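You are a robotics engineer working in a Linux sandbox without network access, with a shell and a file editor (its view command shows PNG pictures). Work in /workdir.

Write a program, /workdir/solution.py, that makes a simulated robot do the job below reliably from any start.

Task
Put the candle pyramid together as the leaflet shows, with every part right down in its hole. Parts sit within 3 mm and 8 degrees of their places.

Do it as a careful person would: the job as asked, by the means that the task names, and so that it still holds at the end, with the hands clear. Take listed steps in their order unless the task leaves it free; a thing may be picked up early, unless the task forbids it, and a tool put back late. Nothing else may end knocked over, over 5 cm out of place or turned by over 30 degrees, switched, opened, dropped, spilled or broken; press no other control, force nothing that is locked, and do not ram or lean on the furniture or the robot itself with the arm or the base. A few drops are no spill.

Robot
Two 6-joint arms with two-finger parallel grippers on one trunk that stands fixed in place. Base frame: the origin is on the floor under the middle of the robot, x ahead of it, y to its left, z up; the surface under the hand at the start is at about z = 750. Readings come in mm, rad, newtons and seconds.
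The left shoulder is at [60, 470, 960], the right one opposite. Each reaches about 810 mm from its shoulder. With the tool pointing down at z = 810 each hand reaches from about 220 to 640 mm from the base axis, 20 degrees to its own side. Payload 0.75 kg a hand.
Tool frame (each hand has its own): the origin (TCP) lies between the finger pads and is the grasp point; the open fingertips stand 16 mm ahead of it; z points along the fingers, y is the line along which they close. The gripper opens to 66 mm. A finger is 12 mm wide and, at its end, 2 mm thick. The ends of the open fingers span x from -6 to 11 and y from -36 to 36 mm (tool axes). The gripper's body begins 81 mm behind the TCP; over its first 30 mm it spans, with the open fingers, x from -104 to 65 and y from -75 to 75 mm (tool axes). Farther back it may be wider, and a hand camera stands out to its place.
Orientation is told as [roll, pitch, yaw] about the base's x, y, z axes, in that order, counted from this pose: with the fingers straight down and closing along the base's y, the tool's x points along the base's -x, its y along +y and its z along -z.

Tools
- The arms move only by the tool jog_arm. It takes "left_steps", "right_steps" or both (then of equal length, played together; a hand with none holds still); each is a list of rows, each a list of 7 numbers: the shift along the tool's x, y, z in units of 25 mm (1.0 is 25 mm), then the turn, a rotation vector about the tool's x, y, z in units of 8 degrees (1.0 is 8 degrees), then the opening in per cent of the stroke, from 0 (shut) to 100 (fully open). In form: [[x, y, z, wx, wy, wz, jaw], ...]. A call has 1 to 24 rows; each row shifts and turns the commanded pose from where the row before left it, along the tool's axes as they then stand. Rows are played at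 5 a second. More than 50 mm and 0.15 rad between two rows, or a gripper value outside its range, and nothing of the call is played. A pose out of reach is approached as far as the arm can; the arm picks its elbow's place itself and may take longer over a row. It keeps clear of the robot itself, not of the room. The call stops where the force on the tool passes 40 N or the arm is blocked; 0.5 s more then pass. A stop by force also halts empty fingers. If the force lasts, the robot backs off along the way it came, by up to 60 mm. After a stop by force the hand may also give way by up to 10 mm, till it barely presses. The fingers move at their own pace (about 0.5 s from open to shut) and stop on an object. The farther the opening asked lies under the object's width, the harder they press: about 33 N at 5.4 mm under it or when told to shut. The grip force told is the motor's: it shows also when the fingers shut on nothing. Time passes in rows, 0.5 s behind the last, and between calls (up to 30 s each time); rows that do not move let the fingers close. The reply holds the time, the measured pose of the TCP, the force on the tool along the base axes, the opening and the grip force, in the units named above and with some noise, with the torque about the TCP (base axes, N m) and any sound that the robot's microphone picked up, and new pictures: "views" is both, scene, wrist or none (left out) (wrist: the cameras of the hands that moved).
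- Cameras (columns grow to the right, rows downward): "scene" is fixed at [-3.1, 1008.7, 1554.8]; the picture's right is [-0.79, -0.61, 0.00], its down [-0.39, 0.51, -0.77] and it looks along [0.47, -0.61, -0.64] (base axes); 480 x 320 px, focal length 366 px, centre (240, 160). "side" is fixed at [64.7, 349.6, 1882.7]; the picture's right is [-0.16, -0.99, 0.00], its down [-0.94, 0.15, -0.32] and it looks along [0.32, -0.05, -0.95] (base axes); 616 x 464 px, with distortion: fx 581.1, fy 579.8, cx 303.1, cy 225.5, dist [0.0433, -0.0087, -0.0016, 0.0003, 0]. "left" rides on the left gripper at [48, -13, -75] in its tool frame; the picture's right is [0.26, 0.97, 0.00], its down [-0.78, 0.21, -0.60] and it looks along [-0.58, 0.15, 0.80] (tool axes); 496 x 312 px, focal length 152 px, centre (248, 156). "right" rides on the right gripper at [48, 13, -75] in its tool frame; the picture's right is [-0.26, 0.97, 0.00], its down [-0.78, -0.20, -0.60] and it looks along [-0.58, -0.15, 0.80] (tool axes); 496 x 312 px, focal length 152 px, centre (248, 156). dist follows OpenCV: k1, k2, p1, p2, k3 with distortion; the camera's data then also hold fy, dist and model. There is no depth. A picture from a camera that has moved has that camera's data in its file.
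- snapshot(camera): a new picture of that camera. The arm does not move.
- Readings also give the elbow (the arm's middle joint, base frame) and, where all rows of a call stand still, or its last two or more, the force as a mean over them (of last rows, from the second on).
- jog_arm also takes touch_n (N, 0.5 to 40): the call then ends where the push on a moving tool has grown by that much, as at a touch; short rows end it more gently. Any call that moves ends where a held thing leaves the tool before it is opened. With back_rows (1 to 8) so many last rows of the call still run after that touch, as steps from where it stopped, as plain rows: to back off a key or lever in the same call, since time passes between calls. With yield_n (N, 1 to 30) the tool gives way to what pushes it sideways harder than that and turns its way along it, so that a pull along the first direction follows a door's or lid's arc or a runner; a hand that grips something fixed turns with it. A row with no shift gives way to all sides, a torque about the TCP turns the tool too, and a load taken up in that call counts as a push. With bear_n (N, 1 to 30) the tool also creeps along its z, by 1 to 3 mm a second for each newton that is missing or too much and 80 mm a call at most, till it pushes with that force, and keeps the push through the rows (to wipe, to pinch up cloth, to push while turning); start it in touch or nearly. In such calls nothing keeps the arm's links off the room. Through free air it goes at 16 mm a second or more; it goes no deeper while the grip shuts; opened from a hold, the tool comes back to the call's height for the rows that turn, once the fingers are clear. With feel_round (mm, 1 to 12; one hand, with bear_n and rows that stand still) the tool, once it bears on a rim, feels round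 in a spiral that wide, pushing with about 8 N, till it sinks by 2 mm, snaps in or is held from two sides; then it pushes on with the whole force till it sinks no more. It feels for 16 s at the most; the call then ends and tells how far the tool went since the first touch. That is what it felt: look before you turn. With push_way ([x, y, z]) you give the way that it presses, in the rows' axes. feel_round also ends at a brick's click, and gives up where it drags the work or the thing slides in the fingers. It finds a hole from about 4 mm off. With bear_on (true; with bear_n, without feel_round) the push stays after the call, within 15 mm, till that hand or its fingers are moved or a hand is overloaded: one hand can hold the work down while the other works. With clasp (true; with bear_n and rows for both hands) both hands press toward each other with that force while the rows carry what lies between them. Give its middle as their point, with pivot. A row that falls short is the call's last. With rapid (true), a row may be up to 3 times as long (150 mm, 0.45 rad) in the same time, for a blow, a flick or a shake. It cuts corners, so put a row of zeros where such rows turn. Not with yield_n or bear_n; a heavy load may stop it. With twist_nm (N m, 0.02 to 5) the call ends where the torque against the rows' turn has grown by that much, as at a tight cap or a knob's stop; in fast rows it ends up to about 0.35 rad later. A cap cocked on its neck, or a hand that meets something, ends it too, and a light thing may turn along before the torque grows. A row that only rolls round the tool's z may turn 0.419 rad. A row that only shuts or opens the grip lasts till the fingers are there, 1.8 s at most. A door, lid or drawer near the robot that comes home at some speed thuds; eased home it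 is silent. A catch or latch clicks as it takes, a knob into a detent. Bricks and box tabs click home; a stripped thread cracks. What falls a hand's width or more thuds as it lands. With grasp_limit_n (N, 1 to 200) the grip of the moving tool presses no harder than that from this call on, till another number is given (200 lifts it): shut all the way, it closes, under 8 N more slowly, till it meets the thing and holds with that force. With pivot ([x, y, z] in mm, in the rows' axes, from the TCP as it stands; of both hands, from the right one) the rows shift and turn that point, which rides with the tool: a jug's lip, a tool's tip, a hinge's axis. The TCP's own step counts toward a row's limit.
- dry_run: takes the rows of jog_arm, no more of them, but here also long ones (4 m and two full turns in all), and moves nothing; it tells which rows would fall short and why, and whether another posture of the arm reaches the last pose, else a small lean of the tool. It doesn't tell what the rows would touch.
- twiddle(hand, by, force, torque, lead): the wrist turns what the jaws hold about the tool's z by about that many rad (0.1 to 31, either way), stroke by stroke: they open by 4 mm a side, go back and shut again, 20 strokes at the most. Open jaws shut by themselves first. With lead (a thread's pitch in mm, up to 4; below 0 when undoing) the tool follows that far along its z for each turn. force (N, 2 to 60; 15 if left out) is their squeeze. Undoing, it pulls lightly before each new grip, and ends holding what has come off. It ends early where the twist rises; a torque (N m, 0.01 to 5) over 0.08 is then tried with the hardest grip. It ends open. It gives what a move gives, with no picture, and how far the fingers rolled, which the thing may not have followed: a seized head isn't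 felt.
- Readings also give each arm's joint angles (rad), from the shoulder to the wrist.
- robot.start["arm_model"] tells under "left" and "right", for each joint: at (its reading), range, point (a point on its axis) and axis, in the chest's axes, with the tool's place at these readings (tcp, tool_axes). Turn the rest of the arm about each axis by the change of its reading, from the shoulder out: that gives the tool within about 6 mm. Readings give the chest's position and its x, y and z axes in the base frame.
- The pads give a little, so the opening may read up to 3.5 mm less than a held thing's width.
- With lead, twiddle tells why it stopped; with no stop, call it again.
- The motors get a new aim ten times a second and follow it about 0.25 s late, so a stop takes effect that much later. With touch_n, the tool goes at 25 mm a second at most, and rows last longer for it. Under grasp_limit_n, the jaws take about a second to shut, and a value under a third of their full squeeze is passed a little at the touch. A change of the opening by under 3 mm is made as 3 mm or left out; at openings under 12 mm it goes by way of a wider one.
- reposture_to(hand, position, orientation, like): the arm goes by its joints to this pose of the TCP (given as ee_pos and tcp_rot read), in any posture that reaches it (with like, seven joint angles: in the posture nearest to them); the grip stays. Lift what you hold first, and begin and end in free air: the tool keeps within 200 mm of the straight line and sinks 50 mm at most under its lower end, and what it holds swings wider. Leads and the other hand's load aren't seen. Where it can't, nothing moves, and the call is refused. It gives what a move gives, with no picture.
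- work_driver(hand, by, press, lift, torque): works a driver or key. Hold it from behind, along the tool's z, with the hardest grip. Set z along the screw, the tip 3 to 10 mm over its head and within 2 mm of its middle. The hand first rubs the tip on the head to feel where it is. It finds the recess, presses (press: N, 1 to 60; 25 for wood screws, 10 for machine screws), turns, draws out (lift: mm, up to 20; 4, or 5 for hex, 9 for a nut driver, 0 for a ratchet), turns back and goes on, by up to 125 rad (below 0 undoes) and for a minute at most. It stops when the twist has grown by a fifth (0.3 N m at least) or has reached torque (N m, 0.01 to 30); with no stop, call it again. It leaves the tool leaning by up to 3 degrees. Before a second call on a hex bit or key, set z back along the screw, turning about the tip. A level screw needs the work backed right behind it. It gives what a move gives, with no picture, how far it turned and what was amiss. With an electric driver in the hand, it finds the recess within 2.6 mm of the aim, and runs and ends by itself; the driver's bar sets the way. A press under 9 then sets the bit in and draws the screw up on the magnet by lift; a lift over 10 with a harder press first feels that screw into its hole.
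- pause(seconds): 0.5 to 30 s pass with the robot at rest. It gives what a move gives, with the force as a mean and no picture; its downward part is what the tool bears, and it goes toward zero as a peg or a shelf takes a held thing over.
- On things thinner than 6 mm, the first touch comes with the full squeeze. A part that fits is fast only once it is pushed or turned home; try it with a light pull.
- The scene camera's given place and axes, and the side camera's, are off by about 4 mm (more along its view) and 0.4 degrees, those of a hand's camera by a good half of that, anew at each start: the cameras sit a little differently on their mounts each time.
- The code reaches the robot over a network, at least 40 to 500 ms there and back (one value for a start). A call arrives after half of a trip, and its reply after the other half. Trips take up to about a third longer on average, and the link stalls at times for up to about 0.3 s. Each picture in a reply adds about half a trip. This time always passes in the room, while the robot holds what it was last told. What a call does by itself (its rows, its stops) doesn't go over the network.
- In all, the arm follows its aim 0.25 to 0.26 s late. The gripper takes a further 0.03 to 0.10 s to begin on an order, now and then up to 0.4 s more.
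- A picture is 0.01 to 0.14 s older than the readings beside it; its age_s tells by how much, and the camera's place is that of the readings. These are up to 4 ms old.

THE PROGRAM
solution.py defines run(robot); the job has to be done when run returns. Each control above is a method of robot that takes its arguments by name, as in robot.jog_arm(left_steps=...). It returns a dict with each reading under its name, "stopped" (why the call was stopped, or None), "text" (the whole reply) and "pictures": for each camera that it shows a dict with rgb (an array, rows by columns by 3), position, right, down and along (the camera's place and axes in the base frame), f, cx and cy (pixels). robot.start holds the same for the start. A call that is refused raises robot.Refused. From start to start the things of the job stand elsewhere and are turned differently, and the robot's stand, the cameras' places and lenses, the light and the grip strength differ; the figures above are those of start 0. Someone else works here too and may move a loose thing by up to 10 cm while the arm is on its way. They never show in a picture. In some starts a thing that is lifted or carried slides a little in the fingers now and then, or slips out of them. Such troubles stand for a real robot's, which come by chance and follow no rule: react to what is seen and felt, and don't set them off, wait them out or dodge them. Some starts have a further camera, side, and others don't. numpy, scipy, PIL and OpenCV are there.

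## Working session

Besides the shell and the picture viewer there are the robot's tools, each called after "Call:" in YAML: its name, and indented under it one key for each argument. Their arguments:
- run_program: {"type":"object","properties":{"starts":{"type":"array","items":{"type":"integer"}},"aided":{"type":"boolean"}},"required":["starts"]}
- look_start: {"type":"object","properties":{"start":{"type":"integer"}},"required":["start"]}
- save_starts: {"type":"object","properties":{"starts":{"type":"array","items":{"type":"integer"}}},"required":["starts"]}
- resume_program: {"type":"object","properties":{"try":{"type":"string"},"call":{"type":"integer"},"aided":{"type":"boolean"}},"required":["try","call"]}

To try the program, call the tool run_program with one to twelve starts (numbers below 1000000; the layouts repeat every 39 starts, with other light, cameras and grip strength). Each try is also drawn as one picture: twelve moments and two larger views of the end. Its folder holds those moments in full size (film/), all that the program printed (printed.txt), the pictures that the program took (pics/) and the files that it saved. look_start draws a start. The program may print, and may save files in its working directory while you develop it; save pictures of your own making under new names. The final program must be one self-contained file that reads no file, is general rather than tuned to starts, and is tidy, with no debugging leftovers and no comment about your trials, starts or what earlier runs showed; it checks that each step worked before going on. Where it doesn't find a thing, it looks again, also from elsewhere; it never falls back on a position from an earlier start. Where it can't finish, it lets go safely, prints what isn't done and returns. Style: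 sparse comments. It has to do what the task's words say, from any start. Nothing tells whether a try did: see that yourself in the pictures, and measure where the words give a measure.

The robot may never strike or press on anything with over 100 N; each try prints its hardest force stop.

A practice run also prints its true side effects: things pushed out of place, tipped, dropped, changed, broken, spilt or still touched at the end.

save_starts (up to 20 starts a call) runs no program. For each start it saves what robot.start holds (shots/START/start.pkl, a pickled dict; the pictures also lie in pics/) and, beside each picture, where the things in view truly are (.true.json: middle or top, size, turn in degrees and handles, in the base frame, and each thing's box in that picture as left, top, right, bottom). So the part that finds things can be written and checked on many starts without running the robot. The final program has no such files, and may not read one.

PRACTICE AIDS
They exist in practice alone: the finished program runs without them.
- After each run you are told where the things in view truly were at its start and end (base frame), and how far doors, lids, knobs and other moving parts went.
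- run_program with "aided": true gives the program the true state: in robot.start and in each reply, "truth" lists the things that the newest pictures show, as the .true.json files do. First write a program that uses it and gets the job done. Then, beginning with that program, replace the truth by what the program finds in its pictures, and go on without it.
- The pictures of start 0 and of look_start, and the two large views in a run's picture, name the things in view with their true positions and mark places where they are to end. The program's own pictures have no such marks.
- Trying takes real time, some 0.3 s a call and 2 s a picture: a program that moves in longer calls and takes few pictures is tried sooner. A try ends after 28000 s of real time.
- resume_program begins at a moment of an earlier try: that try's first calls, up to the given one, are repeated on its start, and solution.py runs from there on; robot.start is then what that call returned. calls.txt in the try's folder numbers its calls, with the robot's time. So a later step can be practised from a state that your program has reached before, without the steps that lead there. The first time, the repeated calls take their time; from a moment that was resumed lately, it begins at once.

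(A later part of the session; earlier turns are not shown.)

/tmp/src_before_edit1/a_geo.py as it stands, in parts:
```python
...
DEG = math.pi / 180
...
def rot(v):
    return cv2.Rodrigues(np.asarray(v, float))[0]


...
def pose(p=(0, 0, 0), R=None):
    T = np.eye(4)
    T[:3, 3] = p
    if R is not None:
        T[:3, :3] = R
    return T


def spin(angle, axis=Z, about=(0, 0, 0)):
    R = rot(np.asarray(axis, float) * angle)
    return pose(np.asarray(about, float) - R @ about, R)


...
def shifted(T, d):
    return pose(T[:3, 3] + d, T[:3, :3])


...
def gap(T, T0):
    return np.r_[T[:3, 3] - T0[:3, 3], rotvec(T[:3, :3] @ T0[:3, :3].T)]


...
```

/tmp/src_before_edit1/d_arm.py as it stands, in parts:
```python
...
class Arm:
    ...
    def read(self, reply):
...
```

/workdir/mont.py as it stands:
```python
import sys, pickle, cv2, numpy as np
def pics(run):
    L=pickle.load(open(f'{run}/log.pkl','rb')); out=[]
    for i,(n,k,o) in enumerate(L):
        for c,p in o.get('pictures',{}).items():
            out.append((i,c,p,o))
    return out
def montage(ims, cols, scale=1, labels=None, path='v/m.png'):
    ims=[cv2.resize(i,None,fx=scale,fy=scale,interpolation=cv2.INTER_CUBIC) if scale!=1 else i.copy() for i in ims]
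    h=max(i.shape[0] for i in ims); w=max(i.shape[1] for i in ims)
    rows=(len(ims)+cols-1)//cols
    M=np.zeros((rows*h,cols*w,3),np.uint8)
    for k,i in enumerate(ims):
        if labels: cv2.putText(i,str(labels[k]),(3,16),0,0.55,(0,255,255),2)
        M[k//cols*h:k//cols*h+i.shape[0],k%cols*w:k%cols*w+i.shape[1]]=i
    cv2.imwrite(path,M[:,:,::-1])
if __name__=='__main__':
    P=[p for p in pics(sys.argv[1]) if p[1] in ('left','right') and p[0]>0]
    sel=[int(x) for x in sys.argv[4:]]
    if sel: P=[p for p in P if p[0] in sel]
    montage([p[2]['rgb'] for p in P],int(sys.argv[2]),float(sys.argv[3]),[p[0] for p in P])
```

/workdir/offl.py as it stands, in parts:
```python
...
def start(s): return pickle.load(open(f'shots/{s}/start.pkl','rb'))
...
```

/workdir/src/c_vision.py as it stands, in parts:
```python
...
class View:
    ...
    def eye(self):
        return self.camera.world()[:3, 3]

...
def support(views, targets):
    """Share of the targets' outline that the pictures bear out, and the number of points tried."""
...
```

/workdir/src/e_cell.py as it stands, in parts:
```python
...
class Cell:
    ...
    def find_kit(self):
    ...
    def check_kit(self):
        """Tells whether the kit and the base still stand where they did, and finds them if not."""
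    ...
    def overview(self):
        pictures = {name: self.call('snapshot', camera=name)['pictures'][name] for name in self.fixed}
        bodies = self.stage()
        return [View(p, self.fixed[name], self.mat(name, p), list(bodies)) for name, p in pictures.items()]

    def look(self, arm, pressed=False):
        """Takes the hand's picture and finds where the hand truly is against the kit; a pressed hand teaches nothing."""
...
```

```bash
cd /workdir && cat src/e_cell.py; cat offl.py; cat t46.py
```

```text
# ---------------------------------------------------------------- the robot in its room

MAT_HEIGHT = 762.0
KIT, BASE = kit_shape(), base_shape()
ROOM = Shape().box(TABLE, (-265, 135), (-560, 520), (-40, -12), edges=False).box(
    OTHER, (0, 6), (-232, 197), (-10, 300), pose((127, 0, -2), rot(Y * 22 * DEG)), edges=False).done()

STAND = Shape().box(OTHER, (-250, 172), (-620, 620), (-260, -126), edges=False).lathe(
    OTHER, [(85, -126), (85, 30)], (60, 470, 0)).lathe(OTHER, [(85, -126), (85, 30)], (60, -470, 0)).done()


class Trouble(Exception):
    pass


class Lost(Trouble):
    """A part isn't where it was believed to be."""

    def __init__(self, part):
        super().__init__('the %s is not where it was' % part.kind.name)
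        self.part = part


class Part:
    """A part that lies loose on the kit, hangs in an arm's hand or sits in its seat."""

    def __init__(self, kind, T, cov, on):
        self.kind, self.node, self.tries, self.moves = kind, Node(None, None, kind.shape), 0, 0
        self.rest(T, cov, on)

    def world(self):
        return self.node.world() if self.arm is None else self.arm.hand() @ self.node.T

    def rest(self, T, cov, on, seat=None):
        self.node.T, self.node.parent = inv(on.world()) @ T, on
        self.cov, self.arm, self.seat = cov, None, seat

    def hang(self, arm, T, cov):
        self.node.T, self.node.parent = T, arm.node
        self.cov, self.arm, self.seat = cov, arm, None


class Seat:
    """A place for a part on the kit or on another part.

    `gates` are the heights over it where the part meets a rim, `drop` is the height at which it is let go, and
    `turn` is how far the hub has to be turned first to bring a slot here."""

    def __init__(self, T, gates, on, final=False, drop=0.0, turn=0.0):
        self.T, self.gates, self.on, self.final, self.drop, self.turn = T, gates, on, final, drop, turn
        self.cost = drop / 3 + (1 + abs(turn) * 0.8 if turn else 0)

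    def world(self):
        return self.on.world() @ self.T


class Cell:
    def __init__(self, robot):
        self.robot, self.parts, self.hazards, self.failed, self.mats = robot, [], [], [], {}
        self.left, self.right = self.arms = Arm(robot, 'left'), Arm(robot, 'right')
        self.kit, self.room = Node(np.eye(4), None, KIT), Node(np.eye(4), None, ROOM)
        self.base = Node(np.eye(4), self.kit, BASE)
        self.fixtures = [self.kit, self.base]
        self.stand = Node(pose(robot.start['chest position']), None, STAND)
        self.fixed = {name: Node(camera_pose(p)) for name, p in robot.start['pictures'].items()
                      if name not in ('left', 'right')}

    def other(self, arm):
        return self.right if arm is self.left else self.left

    def held(self, arm):
        return next((part for part in self.parts if part.arm is arm), None)

    def riders(self, part):
        return [p for p in self.parts if p.node.parent is part.node]

    def forget(self, part):
        for rider in self.riders(part):
            rider.rest(rider.world(), rider.cov, self.kit)
        self.parts = [p for p in self.parts if p is not part]

    def call(self, name, **arguments):
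        try:
            reply = getattr(self.robot, name)(**arguments)
        except self.robot.Refused as error:
            self.left.in_step = self.right.in_step = False
            raise Trouble('refused: %s' % error)
        if 'left_ee_pos' in reply:
            for arm in self.arms:
                arm.read(reply)
        return reply

    def play(self, arm, aims, **options):
        """Sends a row for each aim, given as joint angles. Tells whether all were played."""
        rows, T, ahead = [], arm.fk(arm.aim), list(aims)
        while ahead:
            step = inv(T) @ arm.fk(ahead[0])
            shift, turn = step[:3, 3], rotvec(step[:3, :3])
            if norm(shift) > 48 or norm(turn) > 0.14 or np.abs(ahead[0] - arm.aim).max() > 0.15:
                ahead.insert(0, (arm.aim + ahead[0]) / 2)
            else:
                rows.append([*(shift / 25).tolist(), *(turn / (8 * DEG)).tolist(), arm.opening])
                T, arm.aim = arm.fk(ahead[0]), ahead.pop(0)
        for k in range(0, len(rows), 24):
            reply = self.call('jog_arm', **{arm.side + '_steps': rows[k:k + 24]}, **options)
            arm.in_step = not reply['stopped'] and 'out of reach' not in reply['text']
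            if self.held(arm) and arm.width < 1.2:
                raise Lost(self.held(arm))
            if not arm.in_step:
                return False
        return True

    def resync(self, arm):
        """Sets the commanded pose, which is unknown at first and after a stop, to where the arm rests."""
        aim = arm.q - arm.lags(arm.q).mean(0)
        T = arm.fk(aim)
        R = T[:3, :3] @ np.diag([-1.0, 1, -1])
        turn = [math.atan2(R[2, 1], R[2, 2]), -math.asin(R[2, 0]), math.atan2(R[1, 0], R[0, 0])]
        self.call('reposture_to', hand=arm.side, position=T[:3, 3].tolist(), orientation=turn,
                  like=np.insert(aim * arm.signs, 2, 0).tolist())
        arm.aim, arm.in_step = aim, True

    def follow(self, arm, path, **options):
        """Takes the joints through these readings, leading each by its friction, and leaves them slack there."""
        if not arm.in_step:
            self.resync(arm)
        aims, last, way = [], arm.q, np.zeros(6)
        for q in path:
            moving = np.abs(q - last) > 0.05 * DEG
            way, last = np.where(moving, np.sign(q - last), way), np.where(moving, q, last)
            down, up = arm.lags(q)
            aims.append(q - (down + up) / 2 + way * (down - up) / 2)
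        far = np.abs(path[-1] - arm.q) > 1.5 * DEG
        done = self.play(arm, aims + [aims[-1], path[-1] - (down + up) / 2], **options)
        if done and np.abs(arm.q - path[-1]).max() < 1.2 * DEG:
            arm.lag += 0.15 * np.array([way < 0, way > 0]) * far * (arm.q - path[-1])
            arm.lag = np.clip(arm.lag, LAG - LAG_RANGE, LAG + LAG_RANGE)
        return done

    def settle(self, arm, goal, tolerance, point, loose=np.zeros(3)):
        """Frees the sticking joints with short kicks till a point on the tool is in place; `loose` matters less."""
        J, extra = arm.jacobian(goal, point), np.zeros(6)
        J = np.vstack([(np.eye(3) - 0.75 * np.outer(loose, loose)) @ J[:3], 35 * J[3:]])
        for _ in range(8):
            miss = goal - arm.q
            if norm(J[:3] @ miss) < tolerance and norm(J[3:] @ miss) < max(tolerance / 2, 0.4):
                return
            best = min((np.array(c, bool) for c in itertools.product((0, 1), repeat=6) if 0 < sum(c) <= 5),
                       key=lambda c: self._remainder(J, miss, c)[1] ** 2 + 0.07 * c.sum() + ((J * c * 0.06 * DEG) ** 2).sum())
            step = self._remainder(J, miss, best)[0]
            down, up = arm.lags(arm.q)
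            rest, way = arm.q - (down + up) / 2, np.sign(step)
            kick, before = way * ((down - up) / 2 + extra) + step, arm.q
            if not self.play(arm, [rest + kick, rest + kick, rest + step]):
                raise Trouble('the %s arm is held up' % arm.side)
            extra = np.where(best, np.where((arm.q - before) * way < 0.3 * np.abs(step), extra + 0.08 * DEG, 0), extra)

    @staticmethod
    def _remainder(J, miss, chosen):
        step = np.zeros(6)
        A = J[:, chosen]
        step[chosen] = np.linalg.solve(A.T @ A + 100 * np.eye(chosen.sum()), A.T @ J @ miss)
        return step, norm(J @ (miss - step))

    def grip(self, arm, width, **options):
        arm.opening = float(np.clip(width / 0.66, 0, 100))
        self.call('jog_arm', **{arm.side + '_steps': [[0] * 6 + [arm.opening]] * 3}, **options)

    def mat(self, name, picture):
        if name not in self.mats:
            colour = mat_colour(picture['rgb'])
            if colour is None:
                return next(iter(self.mats.values()), np.array([85.0, 115, 85]))
            self.mats[name] = colour
        return self.mats[name]

    def calibrate(self):
        """Finds how each hand camera sits, from its view of the fingers at several openings."""
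        cameras, views = [Node(arm.mount, Node(np.eye(4))) for arm in self.arms], ([], [])
        for opening in (22, 55, 100):
            rows = [[0] * 6 + [opening]] * 4
            pictures = self.call('jog_arm', left_steps=rows, right_steps=rows, views='wrist')['pictures']
            for arm, camera, seen in zip(self.arms, cameras, views):
                picture, fingers = pictures[arm.side], finger_nodes(camera.parent, arm.width)
                seen.append(View(picture, camera, self.mat(arm.side, picture), fingers, camera.parent))
        for arm, camera, seen in zip(self.arms, cameras, views):
            fingers = [b for view in seen for b in view.bodies]
            align(seen, fingers, camera, spread(2.5, 0.1))
            fit(seen, fingers, {camera: (arm.mount, spread(2.5, 0.12))}, ROUGH[1:] + FINE)
            arm.mount = camera.T

    def stage(self):
        """Fresh nodes for the hands as they stand, and all that a camera may see."""
        bodies = [*self.fixtures, self.room, self.stand]
        for arm in self.arms:
            arm.node = Node(arm.hand())
            bodies += finger_nodes(arm.node, arm.width) + [Node(T, None, LINK) for T in arm.links()]
            arm.body = Node(np.eye(4), arm.node, PALM)
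            bodies.append(arm.body)
        for part in self.parts:
            if part.arm:
                part.node.parent = part.arm.node
        return bodies + [part.node for part in self.parts]

    def dress(self, views):
        """Brings earlier views up to date with the parts that are known now."""
        shapes = [kind.shape for kind in KINDS]
        for view in views:
            view.bodies = [b for b in view.bodies if b.shape not in shapes] + [p.node for p in self.parts if not p.arm]
        return views

    def search_kit(self, views):
        """Matches the kit's plan against the fixed cameras' pictures, laid flat on the table."""
        cell, half = 5.0, 110
        x, y = np.mgrid[-400:1400:cell, -900:1300:cell]
        floor = np.stack([x, y, np.full(x.shape, MAT_HEIGHT)], -1)
        green, brown = np.zeros((2, *x.shape), np.float32)
        for view in views:
            uv, depth = view.project(floor)
            seen = view.inside(uv) & (depth > 0)
            mat, wood = view.lookup(MAT, uv), np.maximum(view.lookup(RACK, uv), view.lookup(BOARD, uv))
            green += seen * (mat - 0.7 * view.lookup(TABLE, uv))
            brown += seen * wood
        u, v = np.mgrid[-half:half + 1, -half:half + 1] * cell
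        eye = np.array([0, 0, 2e4])
        rays = unit(np.stack([u, v, 0 * u], -1).reshape(-1, 3) - eye)
        plan = cast([(KIT, np.eye(4)), (BASE, self.base.T)], eye, rays)[1].reshape(u.shape)
        rim = cv2.dilate((plan != OTHER).astype(np.uint8), np.ones((13, 13))) & (plan == OTHER)
        plans = (plan == MAT) - 2.0 * rim, 3.0 * ((plan == RACK) | (plan == BOARD))
        best = -np.inf
        for turn in range(0, 360, 3):
            warp = cv2.getRotationMatrix2D((half, half), turn, 1)
            score = sum(cv2.matchTemplate(seen, cv2.warpAffine(p.astype(np.float32), warp, p.shape), cv2.TM_CCORR)
                        for seen, p in zip((green, brown), plans))
            if score.max() > best:
                best, (i, j) = score.max(), np.unravel_index(score.argmax(), score.shape)
                self.kit.T = pose(floor[i + half, j + half], rot(Z * turn * DEG))

    def find_kit(self):
        views = self.overview()
        self.search_kit(views)
        align(views, self.fixtures, self.kit, sliding(10, 2))
        priors = {self.kit: (self.kit.T, sliding(10, 2)), **{v.camera: (v.camera.T, spread(5, 0.5)) for v in views}}
        fit(views, self.fixtures, priors, ROUGH + FINE)
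        self.room.T = self.kit.T
        return support(views, self.fixtures)[0] > 0.4

    def follow_kit(self, views):
        """Finds the kit again after it has been shifted."""
        align(views, self.fixtures, self.kit, sliding(6, 3))
        fit(views, self.fixtures, {self.kit: (self.kit.T, sliding(6, 3))}, ROUGH + FINE)

    def search_base(self, views):
        """Tries places all over the mat for the pyramid's base, which stands loose on it."""
        before, found = self.base.T, []
        places = np.array(list(itertools.product(range(-130, 131, 5), range(-130, 131, 5), [0])))
        rings = [(BOARD, np.c_[polygon(75, 20) + polygon(95, 28), np.full(48, BOARD_TOP)]),
                 (MAT, np.c_[polygon(122, 32), np.zeros(32)])]
        score = sum(view.lookup(colour, view.project(apply(self.kit.T, places[:, None] + ring))[0]).sum(1)
                    for view in views for colour, ring in rings)
        for turn in range(-45, 45, 10):
            self.base.T = pose(places[score.argmax()], rot(Z * turn * DEG) @ before[:3, :3])
            fit(views, [self.base], {self.base: (self.base.T, sliding(6, 6))}, ROUGH[2:] + FINE)
            found.append((support(views, [self.base])[0], turn, self.base.T))
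        self.base.T = max(found)[2]

    def check_kit(self):
        """Tells whether the kit and the base still stand where they did, and finds them if not."""
        views, same = self.overview(), True
        for node, searches in ((self.kit, (self.search_kit, self.follow_kit)), (self.base, (self.search_base,))):
            before, score = node.T, support(views, [node])[0]
            for search in searches:
                search(views)
            if support(views, [node])[0] < max(score + 0.15, 0.45):
                node.T = before
            else:
                same = False
                for arm in self.arms:
                    arm.lose_bearings()
        return same

    def overview(self):
        pictures = {name: self.call('snapshot', camera=name)['pictures'][name] for name in self.fixed}
        bodies = self.stage()
        return [View(p, self.fixed[name], self.mat(name, p), list(bodies)) for name, p in pictures.items()]

    def look(self, arm, pressed=False):
        """Takes the hand's picture and finds where the hand truly is against the kit; a pressed hand teaches nothing."""
        picture = self.call('snapshot', camera=arm.side)['pictures'][arm.side]
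        bodies = [body for body in self.stage() if body is not arm.body]
        view = View(picture, Node(arm.mount, arm.node), self.mat(arm.side, picture), bodies, arm.node)
        mean, cov = arm.belief()
        cov = cov + pressed * spread(2, 0.6)
        vague, base, tried = np.trace(cov[3:, 3:]) > (1.2 * DEG) ** 2, self.base.T, []
        for handicap, astray, pushed in ((0, 0, False), (0.02, 1, False), (0.08, 0, True), (0.04, 4, False)):
            arm.node.T, self.base.T = mean, base
            drift = sliding(8, 4) if pushed else sliding(0.4 + 0.4 * pressed, 0.2)
            if vague or astray:
                align([view], self.fixtures, arm.node, cov + spread(5, 0.7) * astray, 900)
            if pushed:
                fit([view], [self.kit], {arm.node: (mean, cov)}, ROUGH[2:] + FINE[:2])
                align([view], [self.base], self.base, drift)
            found = fit([view], self.fixtures, {arm.node: (mean, cov), self.base: (base, drift)}, ROUGH[1:] + FINE)
            score, count = support([view], self.fixtures)
            tried.append((score - handicap, handicap, score, count, arm.node.T, self.base.T, found[arm.node]))
            if all(good > 0.58 or n < 25 for good, n in (support([view], [node]) for node in self.fixtures)):
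                break
        view.score, count, T, self.base.T, doubt = max(tried)[2:]
        view.sure = view.score > 0.55 and count > 28
        arm.node.T, self.base.T = (T, self.base.T) if view.sure else (mean, base)
        if view.sure and not pressed:
            arm.learn(T, doubt)
        return view
import pickle, json, glob, cv2, numpy as np
from mont import montage, pics
def truth0(s):
    th={}
    for f in glob.glob(f'shots/{s}/pics/*.true.json'):
        for t in json.load(open(f))['things']: th[(t['name'],tuple(t['centre']))]=t
    return list(th.values())
def kitoff(s):
    P=[t['centre'] for t in truth0(s) if t['name']=='turned post']
    return np.array([min(p[0] for p in P)-360,P[0][1]-460,0.])
def start(s): return pickle.load(open(f'shots/{s}/start.pkl','rb'))
def proj(p,X):
    d=X-p['position']; z=d@p['along']; x=d@p['right']/z; y=d@p['down']/z
    if 'dist' in p:
        k1,k2,p1,p2,k3=p['dist']; r2=x*x+y*y; g=1+k1*r2+k2*r2**2+k3*r2**3
        x,y=x*g+2*p1*x*y+p2*(r2+2*x*x),y*g+p1*(r2+2*y*y)+2*p2*x*y
    return np.stack([p['cx']+p['f']*x,p['cy']+p.get('fy',p['f'])*y],-1)
exec(open('dev.py').read())
FOUND=pickle.load(open('found.pkl','rb'))
class Fake:
    def __init__(s,n): s.start=offl.start(n)
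def setup(s,base=None):
    j=Job(Fake(s)); c=j.cell; K,parts=FOUND[s]; K=pose((*(base or K[:2,3]),762)); c.kit.T=c.room.T=K
    for name,T in parts: c.parts.append(Part(next(k for k in KINDS if k.name==name),K@T,None,c.kit))
    for a in c.arms: a.q=a.solve(pose(PARKS[a.side],tool(0)))
    j.known=j.checked=True; j.audits=9
    return j
def desc(c,m):
    f=lambda s:round(180-angle((s.T@s.grasp.T)[:3,2],Z)/DEG)
    return '%s%s%s %.1f(%d/%d)'%(m.part.kind.name[:4],'' if m.take.arm is c.left else 'R','' if m.seat.final and not m.seat.drop else 'v' if m.seat.final else '>h' if m.seat.gates else '>m',m.cost,f(m.take),f(m.leave))
OUT=[]; T0=[0]
def _do(j,m):
    t=time.time()-T0[0]; T0[0]=time.time()
    if m.cost>4 or t>25 or m.part.kind is VANE: OUT.append(desc(j.cell,m)+('[%ds]'%t if t>25 else ''))
    T=m.seat.world() if m.part.kind.folds==1 else m.leave.T
    if m.part.kind is HUB: T=T@spin(np.random.uniform(0,1))
    m.part.moves+=1
    m.part.rest(shifted(T,-Z*m.seat.drop),None,m.seat.on,m.seat if m.seat.final else None)
Job.carry_out=_do
def drag(c,shift):
    arm,g,w=handle(c,shift); c.kit.T=shifted(c.kit.T,shift); OUT.append('DRAG%s%s'%(shift[:2].round(),arm.side[0]))
class Got(Exception): pass
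def seize(c,p,s): raise Got(s)
_st=straighten
def straighten(c,p,turn=0.0):
    try: _st(c,p,turn)
    except Got as g:
        import sys as _s
        tb=_s.exc_info()[2].tb_next; turn=tb.tb_frame.f_locals['turn']; s=g.args[0]
        OUT.append('T%d(%.1f)'%(turn/DEG,s.cost)); p.node.T=p.node.T@spin(turn)
def job(j):
    OUT.clear(); T0[0]=time.time()
    try:
        for _ in range(60):
            if not j.step(): break
    except Trouble as e: OUT.append('NO: %s '%e+str([p.node.T[:2,3].round().tolist() for p in j.cell.parts if not p.seat][:6]))
    return OUT
if __name__=='__main__':
  for s in map(int,sys.argv[1:]):
    t=time.time(); j=setup(s); print(s,j.cell.kit.T[:2,3].round(),', '.join(job(j)),'| %ds'%(time.time()-t),flush=True)
```

```bash
cd /workdir && cat > t53.py <<'E'
exec(open('dev.py').read())
class Fake:
    class Refused(Exception): pass
    def __init__(s,n): s.start=offl.start(n)
    def snapshot(s,camera): return {'pictures':{camera:s.start['pictures'][camera]}}
for n in map(int,sys.argv[1:]):
    c=Cell(Fake(n)); t=time.time(); ok=c.find_kit(); v=c.overview()
    print(n,list(c.fixed),ok,c.kit.T[:3,3].round(1),round(math.atan2(c.kit.T[1,0],c.kit.T[0,0])/DEG,1),[np.round(support(v,[x]),2).tolist() for x in c.fixtures],'%.0fs'%(time.time()-t))
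    K=c.kit.T
    t=time.time(); print('  same',c.check_kit(),c.base.T[:2,3].round(1),gap(c.kit.T,K)[:3].round(1),'%.0fs'%(time.time()-t))
    for d,a in (((10,3,0),3),((-25,30,0),-12)):
        c.base.T=pose(d,rot(Z*a*DEG)); c.kit.T=K
        print('  base',d,c.check_kit(),c.base.T[:2,3].round(1),round(math.atan2(c.base.T[1,0],c.base.T[0,0])/DEG,1),gap(c.kit.T,K)[:3].round(1))
    c.base.T=np.eye(4); c.kit.T=shifted(K,(30,-20,0))@spin(0.05)
    print('  kit',c.check_kit(),c.base.T[:2,3].round(1),gap(c.kit.T,K)[:3].round(1))
    c.base.T=np.eye(4); c.kit.T=K
    for arm in c.arms:
        t=time.time(); w=c.look(arm); print('  look',arm.side,w.sure,round(w.score,2),c.base.T[:2,3].round(1),'%.1fs'%(time.time()-t))
    c.base.T=pose((9,-5,0),rot(Z*3*DEG))
    t=time.time(); w=c.look(c.left); print('  look pushed',w.sure,round(w.score,2),c.base.T[:2,3].round(1),round(math.atan2(c.base.T[1,0],c.base.T[0,0])/DEG,1),'%.1fs'%(time.time()-t))
E
ls shots | tr '\n' ' '; OMP_NUM_THREADS=1 python t53.py 0 22 21
```

```text
0 1 10 11 12 13 14 15 16 17 18 19 2 20 21 22 23 24 25 26 27 28 29 3 30 31 32 33 34 35 36 37 38 4 5 6 7 8 9 0 ['scene', 'side'] True [527.8 342.5 762. ] 0.0 [[0.74, 1499.0], [0.82, 304.0]] 1s
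  same True [0. 0.] [0. 0. 0.] 1s
  base (10, 3, 0) False [-0.6 -0.8] 0.1 [0. 0. 0.]
  base (-25, 30, 0) False [-0.7 -0.7] 0.1 [0. 0. 0.]
  kit False [0. 0.] [ 0. -0. -0.]
  look left True 0.81 [-0.1  0.1] 0.2s
  look right True 0.76 [-0.2  0.2] 0.2s
  look pushed True 0.73 [ 8.8 -5.1] 3.0 0.3s
22 ['scene', 'side'] True [524.4 288.5 762. ] -0.4 [[0.82, 1376.0], [0.87, 370.0]] 1s
  same True [0. 0.] [0. 0. 0.] 1s
  base (10, 3, 0) False [-0.6 -0.7] -0.1 [0. 0. 0.]
  base (-25, 30, 0) False [-0.6 -0.7] -0.0 [0. 0. 0.]
  kit False [0. 0.] [-0. -0. -0.]
  look left True 0.83 [0.3 0.2] 0.2s
  look right True 0.76 [0.1 0.4] 0.1s
  look pushed True 0.83 [0.6 0.7] -0.2 0.3s
21 ['scene', 'side'] True [572.7 143.  762. ] -0.2 [[0.82, 1443.0], [0.77, 336.0]] 1s
  same True [0. 0.] [0. 0. 0.] 1s
  base (10, 3, 0) False [-0.7 -1.1] 0.3 [0. 0. 0.]
  base (-25, 30, 0) False [-0.9 -1. ] 0.2 [0. 0. 0.]
  kit False [0. 0.] [-0.  0.  0.]
  look left True 0.75 [0.2 0.1] 0.2s
  look right True 0.8 [-0.   0.3] 0.2s
  look pushed True 0.75 [0.9 0. ] 0.1 0.3s
```

```bash
cd /workdir && cat src/j_job.py
```

```text
# ---------------------------------------------------------------- the job

LEAFLET = DISC, FIR, SNOWMAN, POST, CROSS, CANDLE, HUB, VANE
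UNSEEN = Shape().box(OTHER, (-290, 130), (-480, 440), (0, 175), edges=False).done()
SHIFTS = [far * np.array([-math.cos(a), math.sin(a), 0])
          for far, ways in ((0, [0]), (38, [-45, 0, 40]), (70, [-45, -5, 35, 70])) for a in np.radians(ways)]
FAIR, MOST_STEPS, MOST_MISHAPS = 9.0, 160, 14
LOOKOUTS = {'left': ((-150, 300), (20, 320), (-160, 80), (-10, 0), (-170, -120), (0, -170)),
            'right': ((-160, -360), (20, -350), (-80, -200))}


class Job:
    def __init__(self, robot):
        self.cell, self.dragged = Cell(robot), np.zeros(3)
        self.known = self.stowed = self.checked = False
        self.surveys = self.drags = self.audits = self.nudges = self.turns = 0

    def loose(self, kind):
        return [part for part in self.cell.parts if part.kind is kind and not part.seat]

    def lacking(self, kind):
        return kind.count - sum(part.kind is kind and part.seat is not None for part in self.cell.parts)

    def begin(self):
        cell = self.cell
        cell.calibrate()
        for _ in range(2):
            if cell.find_kit():
                return
            for arm in cell.arms:
                cell.follow(arm, np.linspace(arm.q, solved(arm, pose(PARKS[arm.side], tool(0))), 20))
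        raise Trouble('the kit is not to be seen')

    def tour(self, arm):
        """Views of the mat from above, from other places on each survey."""
        cell, views, vary = self.cell, [], min(self.surveys, 1)
        park(cell, cell.other(arm))
        for x, y in LOOKOUTS[arm.side]:
            target, slope = apply(cell.kit.T, (x, y, 20) + vary * RNG.uniform(-35, 35, 3) * (1, 1, 0)), 0.85
            slope += vary * RNG.uniform(-0.15, 0.12)
            q = vantage(cell, arm, target, 270, lambda sight, far: far / 150 + 1.5 * abs(sight[2] + slope))
            if q is not None:
                travel(cell, arm, q)
                views.append(cell.look(arm))
        return [view for view in views if view.sure]

    def survey(self):
        """Checks the known parts and searches for the others."""
        cell = self.cell
        cell.hazards = [(UNSEEN, cell.kit.T)]
        views = [view for view in map(cell.look, cell.arms) if view.sure]
        for arm in cell.arms:
            views += self.tour(arm)
            for part in list(cell.parts):
                self.check(nearest_views(cell.dress(views), part, 3), part)
            Finder(cell, views + cell.overview()).search()
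            if len(cell.parts) == sum(kind.count for kind in KINDS) and self.surveys < 2:
                break
        for kind in LEAFLET:
            for part in self.loose(kind):
                self.recognise(cell.dress(views), part)
        cell.hazards, self.known, self.surveys = [], True, self.surveys + 1

    def check(self, views, part):
        """Forgets a part that the views don't bear out; a seated one has the benefit of the doubt."""
        if part.seat:
            gone = views and support(views, [part.node])[0] < 0.5 and (track_seated(self.cell, views, part) or 1) < 0.33
        else:
            gone = not views or (track(self.cell, views, part, spread(0.5, 1), spread(3, 5)) or 0) < 0.5
        if gone:
            self.cell.forget(part)

    def recognise(self, views, part):
        """Notes a part that was found in its seat."""
        for seat in vacant(self.cell, part, seats_of(self.cell, part.kind)):
            d = gap(part.world(), matched(part.kind, seat.world(), part.world()))
            if norm(d[:3]) < 5 and norm(d[3:]) < 10 * DEG:
                seated(self.cell, nearest_views(views, part, 3), part, seat)

    def inspect(self, arm, part, seat):
        """Sees whether a part has got into its seat; in doubt, also from the side."""
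        cell = self.cell
        views = [cell.look(arm)]
        try:
            good = seated(cell, views, part, seat, strict=True)
        except Lost:
            good = False
        if not good:
            target = apply(seat.world(), part.kind.key)
            others = [(p.kind.shape, p.world()) for p in cell.parts if p is not part]
            q = vantage(cell, arm, target, 130, lambda sight, far: far / 100 + 2 * abs(sight[2] + 0.45),
                        lambda eye: cast(others, eye, unit(target - eye)[None])[0][0] > norm(target - eye) - 15)
            if q is not None:
                travel(cell, arm, q)
                views.append(cell.look(arm))
            good = seated(cell, views, part, seat)
        if good and seat.final and part.kind in (DISC, HUB) and not cell.riders(part):
            orient(cell, views, part)
        return good

    def carry_out(self, move):
        cell, part, arm = self.cell, move.part, move.take.arm
        stance = move.take
        try:
            if not take(cell, part, stance):
                return
            stance, part.moves = move.leave, part.moves + 1
            Insertion(cell, part, move.seat, stance).run()
            if not move.seat.gates:
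                track_loose(cell, cell.look(arm), part)
            elif not self.inspect(arm, part, move.seat):
                raise Trouble('the %s is not right down' % part.kind.name)
            part.tries = 0
        except Trouble:
            part.tries += 1
            cell.failed.append(stance.T @ stance.grasp.T)
            raise

    def put_away(self, arm, part):
        """Frees a hand: the part goes into a holder if that works, else it is let go close over the mat."""
        cell = self.cell
        grasp = Grasp((0, 0, 0), 0, 0, arm.width + 1.5, 0)
        grasp.T = inv(part.node.T)
        for seat in holders_of(cell, part):
            stance = site_at(cell, arm, part, seat).stance(grasp)
            if stance and part.tries < 3:
                Insertion(cell, part, seat, stance).run()
                self.inspect(arm, part, seat)
                return
        self.let_go(arm, part)

    def let_go(self, arm, part):
        cell = self.cell
        grasp = Grasp((0, 0, 0), 0, 0, arm.width + 1.5, 0)
        grasp.T = inv(part.node.T)
        for R in (part.kind.lying, part.kind.rests[0], swing(part.node.T[:3, :3].T @ -Z, Z)):
            for seat in spots_of(cell, part, R, 60) if R is not None else ():
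                stance = Site(cell, arm, part, shifted(seat.world(), 4 * Z)).stance(grasp)
                if stance and stance.cost < 4:
                    hand = stance.T @ grasp.T
                    reach(cell, arm, lambda: shifted(hand, Z * stance.rise), lambda view: None)
                    slide(cell, arm, hand, 4.0)
                    cell.grip(arm, stance.opening)
                    cell.forget(part)
                    self.known = False
                    back_off(cell, arm, stance.way)
                    return
        raise Trouble('there is no place for the %s' % part.kind.name)

    def recover(self, trouble):
        """Gets the hands free after a mishap."""
        cell = self.cell
        if not cell.check_kit():
            self.known = False
        for arm in cell.arms:
            part = cell.held(arm)
            if part and arm.width < 1.2:
                cell.forget(part)
                cell.grip(arm, 30)
                self.known = False
            elif part:
                withdraw(cell, arm)
                if isinstance(trouble, Lost) and trouble.part is part or part.tries > 3:
                    self.let_go(arm, part)
                else:
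                    part.tries += 1
                    self.put_away(arm, part)
        if isinstance(trouble, Lost):
            if trouble.part in cell.parts and not trouble.part.arm:
                cell.forget(trouble.part)
            self.known = False

    def stow(self, part):
        holders = holders_of(self.cell, part)
        move = Planner(self.cell).plan([part], holders) if holders else None
        if move and move.cost < FAIR:
            self.carry_out(move)

    def open_seats(self, kind):
        """Lists of seats that may be filled next, the preferred list first: far seats go before near ones."""
        cell = self.cell
        placed = [part for part in cell.parts if part.seat]
        seats = [seat for seat in seats_of(cell, kind)
                 if all(norm(seat.world()[:3, 3] - part.world()[:3, 3]) > 14 for part in placed)]
        seats.sort(key=lambda seat: (not in_the_way(cell, kind, seat), -norm(seat.world()[:3, 3] - cell.left.shoulder)))
        if kind is CANDLE:
            return [[seat, Seat(seat.T, seat.gates, seat.on, True, drop=5.0)] for seat in seats]
        if kind is not VANE or seats and in_the_way(cell, kind, seats[0]):
            return [[seat] for seat in seats]
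        # Vanes go in so that they balance, and the hub is turned to suit the arm.
        load = sum((part.seat.T[:2, 3] for part in placed if part.kind is VANE), np.zeros(2))
        even, dial = [seat for seat in seats if norm(load + seat.T[:2, 3]) < 1.1 * SLOT_AT] or seats, {}
        for turn, seat in itertools.product(np.radians(sorted(range(-160, 181, 20), key=abs)), even):
            T = spin(turn) @ seat.T
            if not turn or self.turns < 16:
                dial.setdefault(round(math.atan2(T[1, 0], T[0, 0]) / DEG) % 360, Seat(T, seat.gates, seat.on, True, turn=turn))
        return [list(dial.values()), seats]

    def helpful_shift(self, parts, seats, limit):
        """The shift of the board that suits all these parts best, if it brings one within the limit."""
        cell, before, found = self.cell, self.cell.kit.T, []
        for to in SHIFTS if self.drags < 6 else ():
            if norm(to - self.dragged) > 20:
                cell.kit.T = shifted(before, to - self.dragged)
                planner = Planner(cell)
                costs = [move.cost if move else math.inf for part in parts for move in [planner.plan([part], seats)]]
                cell.kit.T = before
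                if min(costs) < limit:
                    found.append((np.minimum(costs, 18).mean() + 1.5 * (norm(to) > 43), len(found), to - self.dragged))
        return min(found)[2] if found else None

    def shift_board(self, shift):
        cell = self.cell
        for part in [part for part in cell.parts if part.node.parent is cell.kit and not part.seat]:
            if apply(part.node.T, part.kind.points)[:, 0].min() < MAT_X[0] - 10 and in_holder(part) is None:
                self.stow(part)
        before, self.drags, self.nudges = apply(cell.kit.T, MAT_MIDDLE), self.drags + 1, 0
        try:
            drag(cell, shift)
        finally:
            self.dragged = self.dragged + apply(cell.kit.T, MAT_MIDDLE) - before

    def advance(self, kind):
        """Brings a part of this kind nearer to a seat, or shifts the board where an arm doesn't reach."""
        cell, choices = self.cell, self.open_seats(kind)
        for seats in choices:
            blocking = [part for seat in seats if not seat.turn for part in in_the_way(cell, kind, seat)]
            for part in blocking:
                if part.kind is not kind and part.moves < 3:
                    part.moves += 1
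                    return self.stow(part)
            parts = [part for part in self.loose(kind) if part in blocking] or self.loose(kind)
            move = Planner(cell).plan(parts, seats)
            cost = move.cost if move else math.inf
            if cost > FAIR:
                shift = self.helpful_shift(parts, seats, cost - 2.5)
                if shift is not None:
                    return self.shift_board(shift)
                move = Planner(cell).detour(parts, seats, cost - 1) or move
            if move and move.seat.turn:
                self.turns += 1
                hub = next(part for part in cell.parts if part.node is move.seat.on)
                return straighten(cell, hub, float(np.clip(move.seat.turn, -60 * DEG, 60 * DEG)))
            if move:
                return self.carry_out(move)
        self.known = False
        raise Trouble('there is no way to bring a %s to its place' % kind.name)

    def audit(self):
        """Looks the pyramid over from several sides; what seems amiss gets a closer look."""
        cell, views = self.cell, []
        target = apply(cell.kit.T, (0, 0, 100))
        for arm, side in ((cell.right, 0.5), (cell.left, -0.9), (cell.left, 0.0)):
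            q = vantage(cell, arm, target, 230, lambda sight, far: far / 150 + norm(sight - (0.8, side, -0.5)) * 2)
            if q is not None:
                park(cell, cell.other(arm))
                travel(cell, arm, q)
                views.append(cell.look(arm))
        views, self.audits = [view for view in views if view.sure], self.audits + 1
        for part in sorted((part for part in cell.parts if part.seat), key=lambda part: LEAFLET.index(part.kind)):
            seen, before = nearest_views(views, part, 3), (part.world(), part.cov, part.seat.on, part.seat)
            with contextlib.suppress(Lost):
                if not seen or seated(cell, seen, part, part.seat):
                    continue
            part.rest(*before)
            self.inspect(cell.left, part, part.seat)

    def step(self):
        """Does the next thing on the leaflet. False when there is none left."""
        cell = self.cell
        kind = next((kind for kind in LEAFLET if self.lacking(kind)), None)
        top = next((part for k in (HUB, CROSS) for part in cell.parts if part.kind is k and part.seat), None)
        if not self.known:
            self.survey()
        elif not self.stowed:
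            self.stowed = True
            for hub in self.loose(HUB):
                self.stow(hub)
        elif kind in (HUB, None) and top and lean(top) > (2.5 if top.kind is HUB else 1.5) and self.nudges < 4:
            self.nudges += 1
            straighten(cell, top)
        elif kind and not self.loose(kind):
            self.known = False
            raise Trouble('a %s is missing' % kind.name)
        elif kind:
            self.checked = False
            self.advance(kind)
        elif norm(self.dragged) > 43 and self.drags < 8:
            self.checked = False
            self.shift_board(-self.dragged)
        elif not self.checked and self.audits < 4:
            self.checked = True
            self.audit()
        else:
            return False
        return True

    def work(self):
        trouble, mishaps = None, 0
        for _ in range(MOST_STEPS):
            try:
                if trouble:
                    self.recover(trouble)
                    trouble = None
                if not self.step():
                    return
            except Trouble as error:
                trouble, mishaps = error, mishaps + 1
                print('trouble:', error)
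                if mishaps > MOST_MISHAPS:
                    return

    def finish(self):
        """Frees the hands, takes them away and tells what isn't done."""
        cell = self.cell
        for arm in cell.arms:
            try:
                withdraw(cell, arm)
                if cell.held(arm):
                    self.let_go(arm, cell.held(arm))
                park(cell, arm)
            except Trouble as error:
                print('trouble:', error)
        undone = ['%d x %s' % (self.lacking(kind), kind.name) for kind in LEAFLET if self.lacking(kind)]
        undone += ['the frame leans' for part in cell.parts if part.kind is HUB and part.seat and lean(part) > 4]
        print('not done: ' + ', '.join(undone) if undone else 'the pyramid is complete')


def run(robot):
    job = Job(robot)
    try:
        job.begin()
    except Trouble as error:
        print('nothing is done:', error)
        return
    job.work()
    job.finish()
```

```bash
cd /workdir && (OMP_NUM_THREADS=1 timeout 500 python t46.py 12 3 > o1.txt 2>&1 &) ; OMP_NUM_THREADS=1 timeout 500 python t46.py 14 26 > o2.txt 2>&1; cat o1.txt o2.txt
```

```text
12 [523. 290.] hub >h 4.0(24/70), cand 4.3(60/60), vane 1.8(15/20), vane 2.8(4/0), vane 3.7(48/30), vane 4.5(26/30), DRAG[-38.   0.]l, vane 5.5(36/40)[161s], vaneR>h 11.1(44/44)[49s], vane 2.7(6/10) | 313s
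14 [522. 241.] fir>m 8.9(22/21)[112s], candR>h 4.2(40/40), vane 2.5(6/10), vane 3.0(29/0), vane 4.9(31/20), T-20(0.5), vane 7.2(36/40)[79s], DRAG[-57.  40.]l, vane 5.3(26/30)[148s], vaneR>h 8.0(31/14), vane 3.7(4/0), DRAG[ 57. -40.]l | 433s
26 [523. 241.] hub R>h 4.9(27/60), candR>h 4.4(40/40), NO: there is no way to bring a candle to its place [[-185.0, 255.0], [-96.0, 255.0], [-185.0, -316.0], [-100.0, -315.0], [-16.0, -315.0], [64.0, -175.0]] | 51s
```

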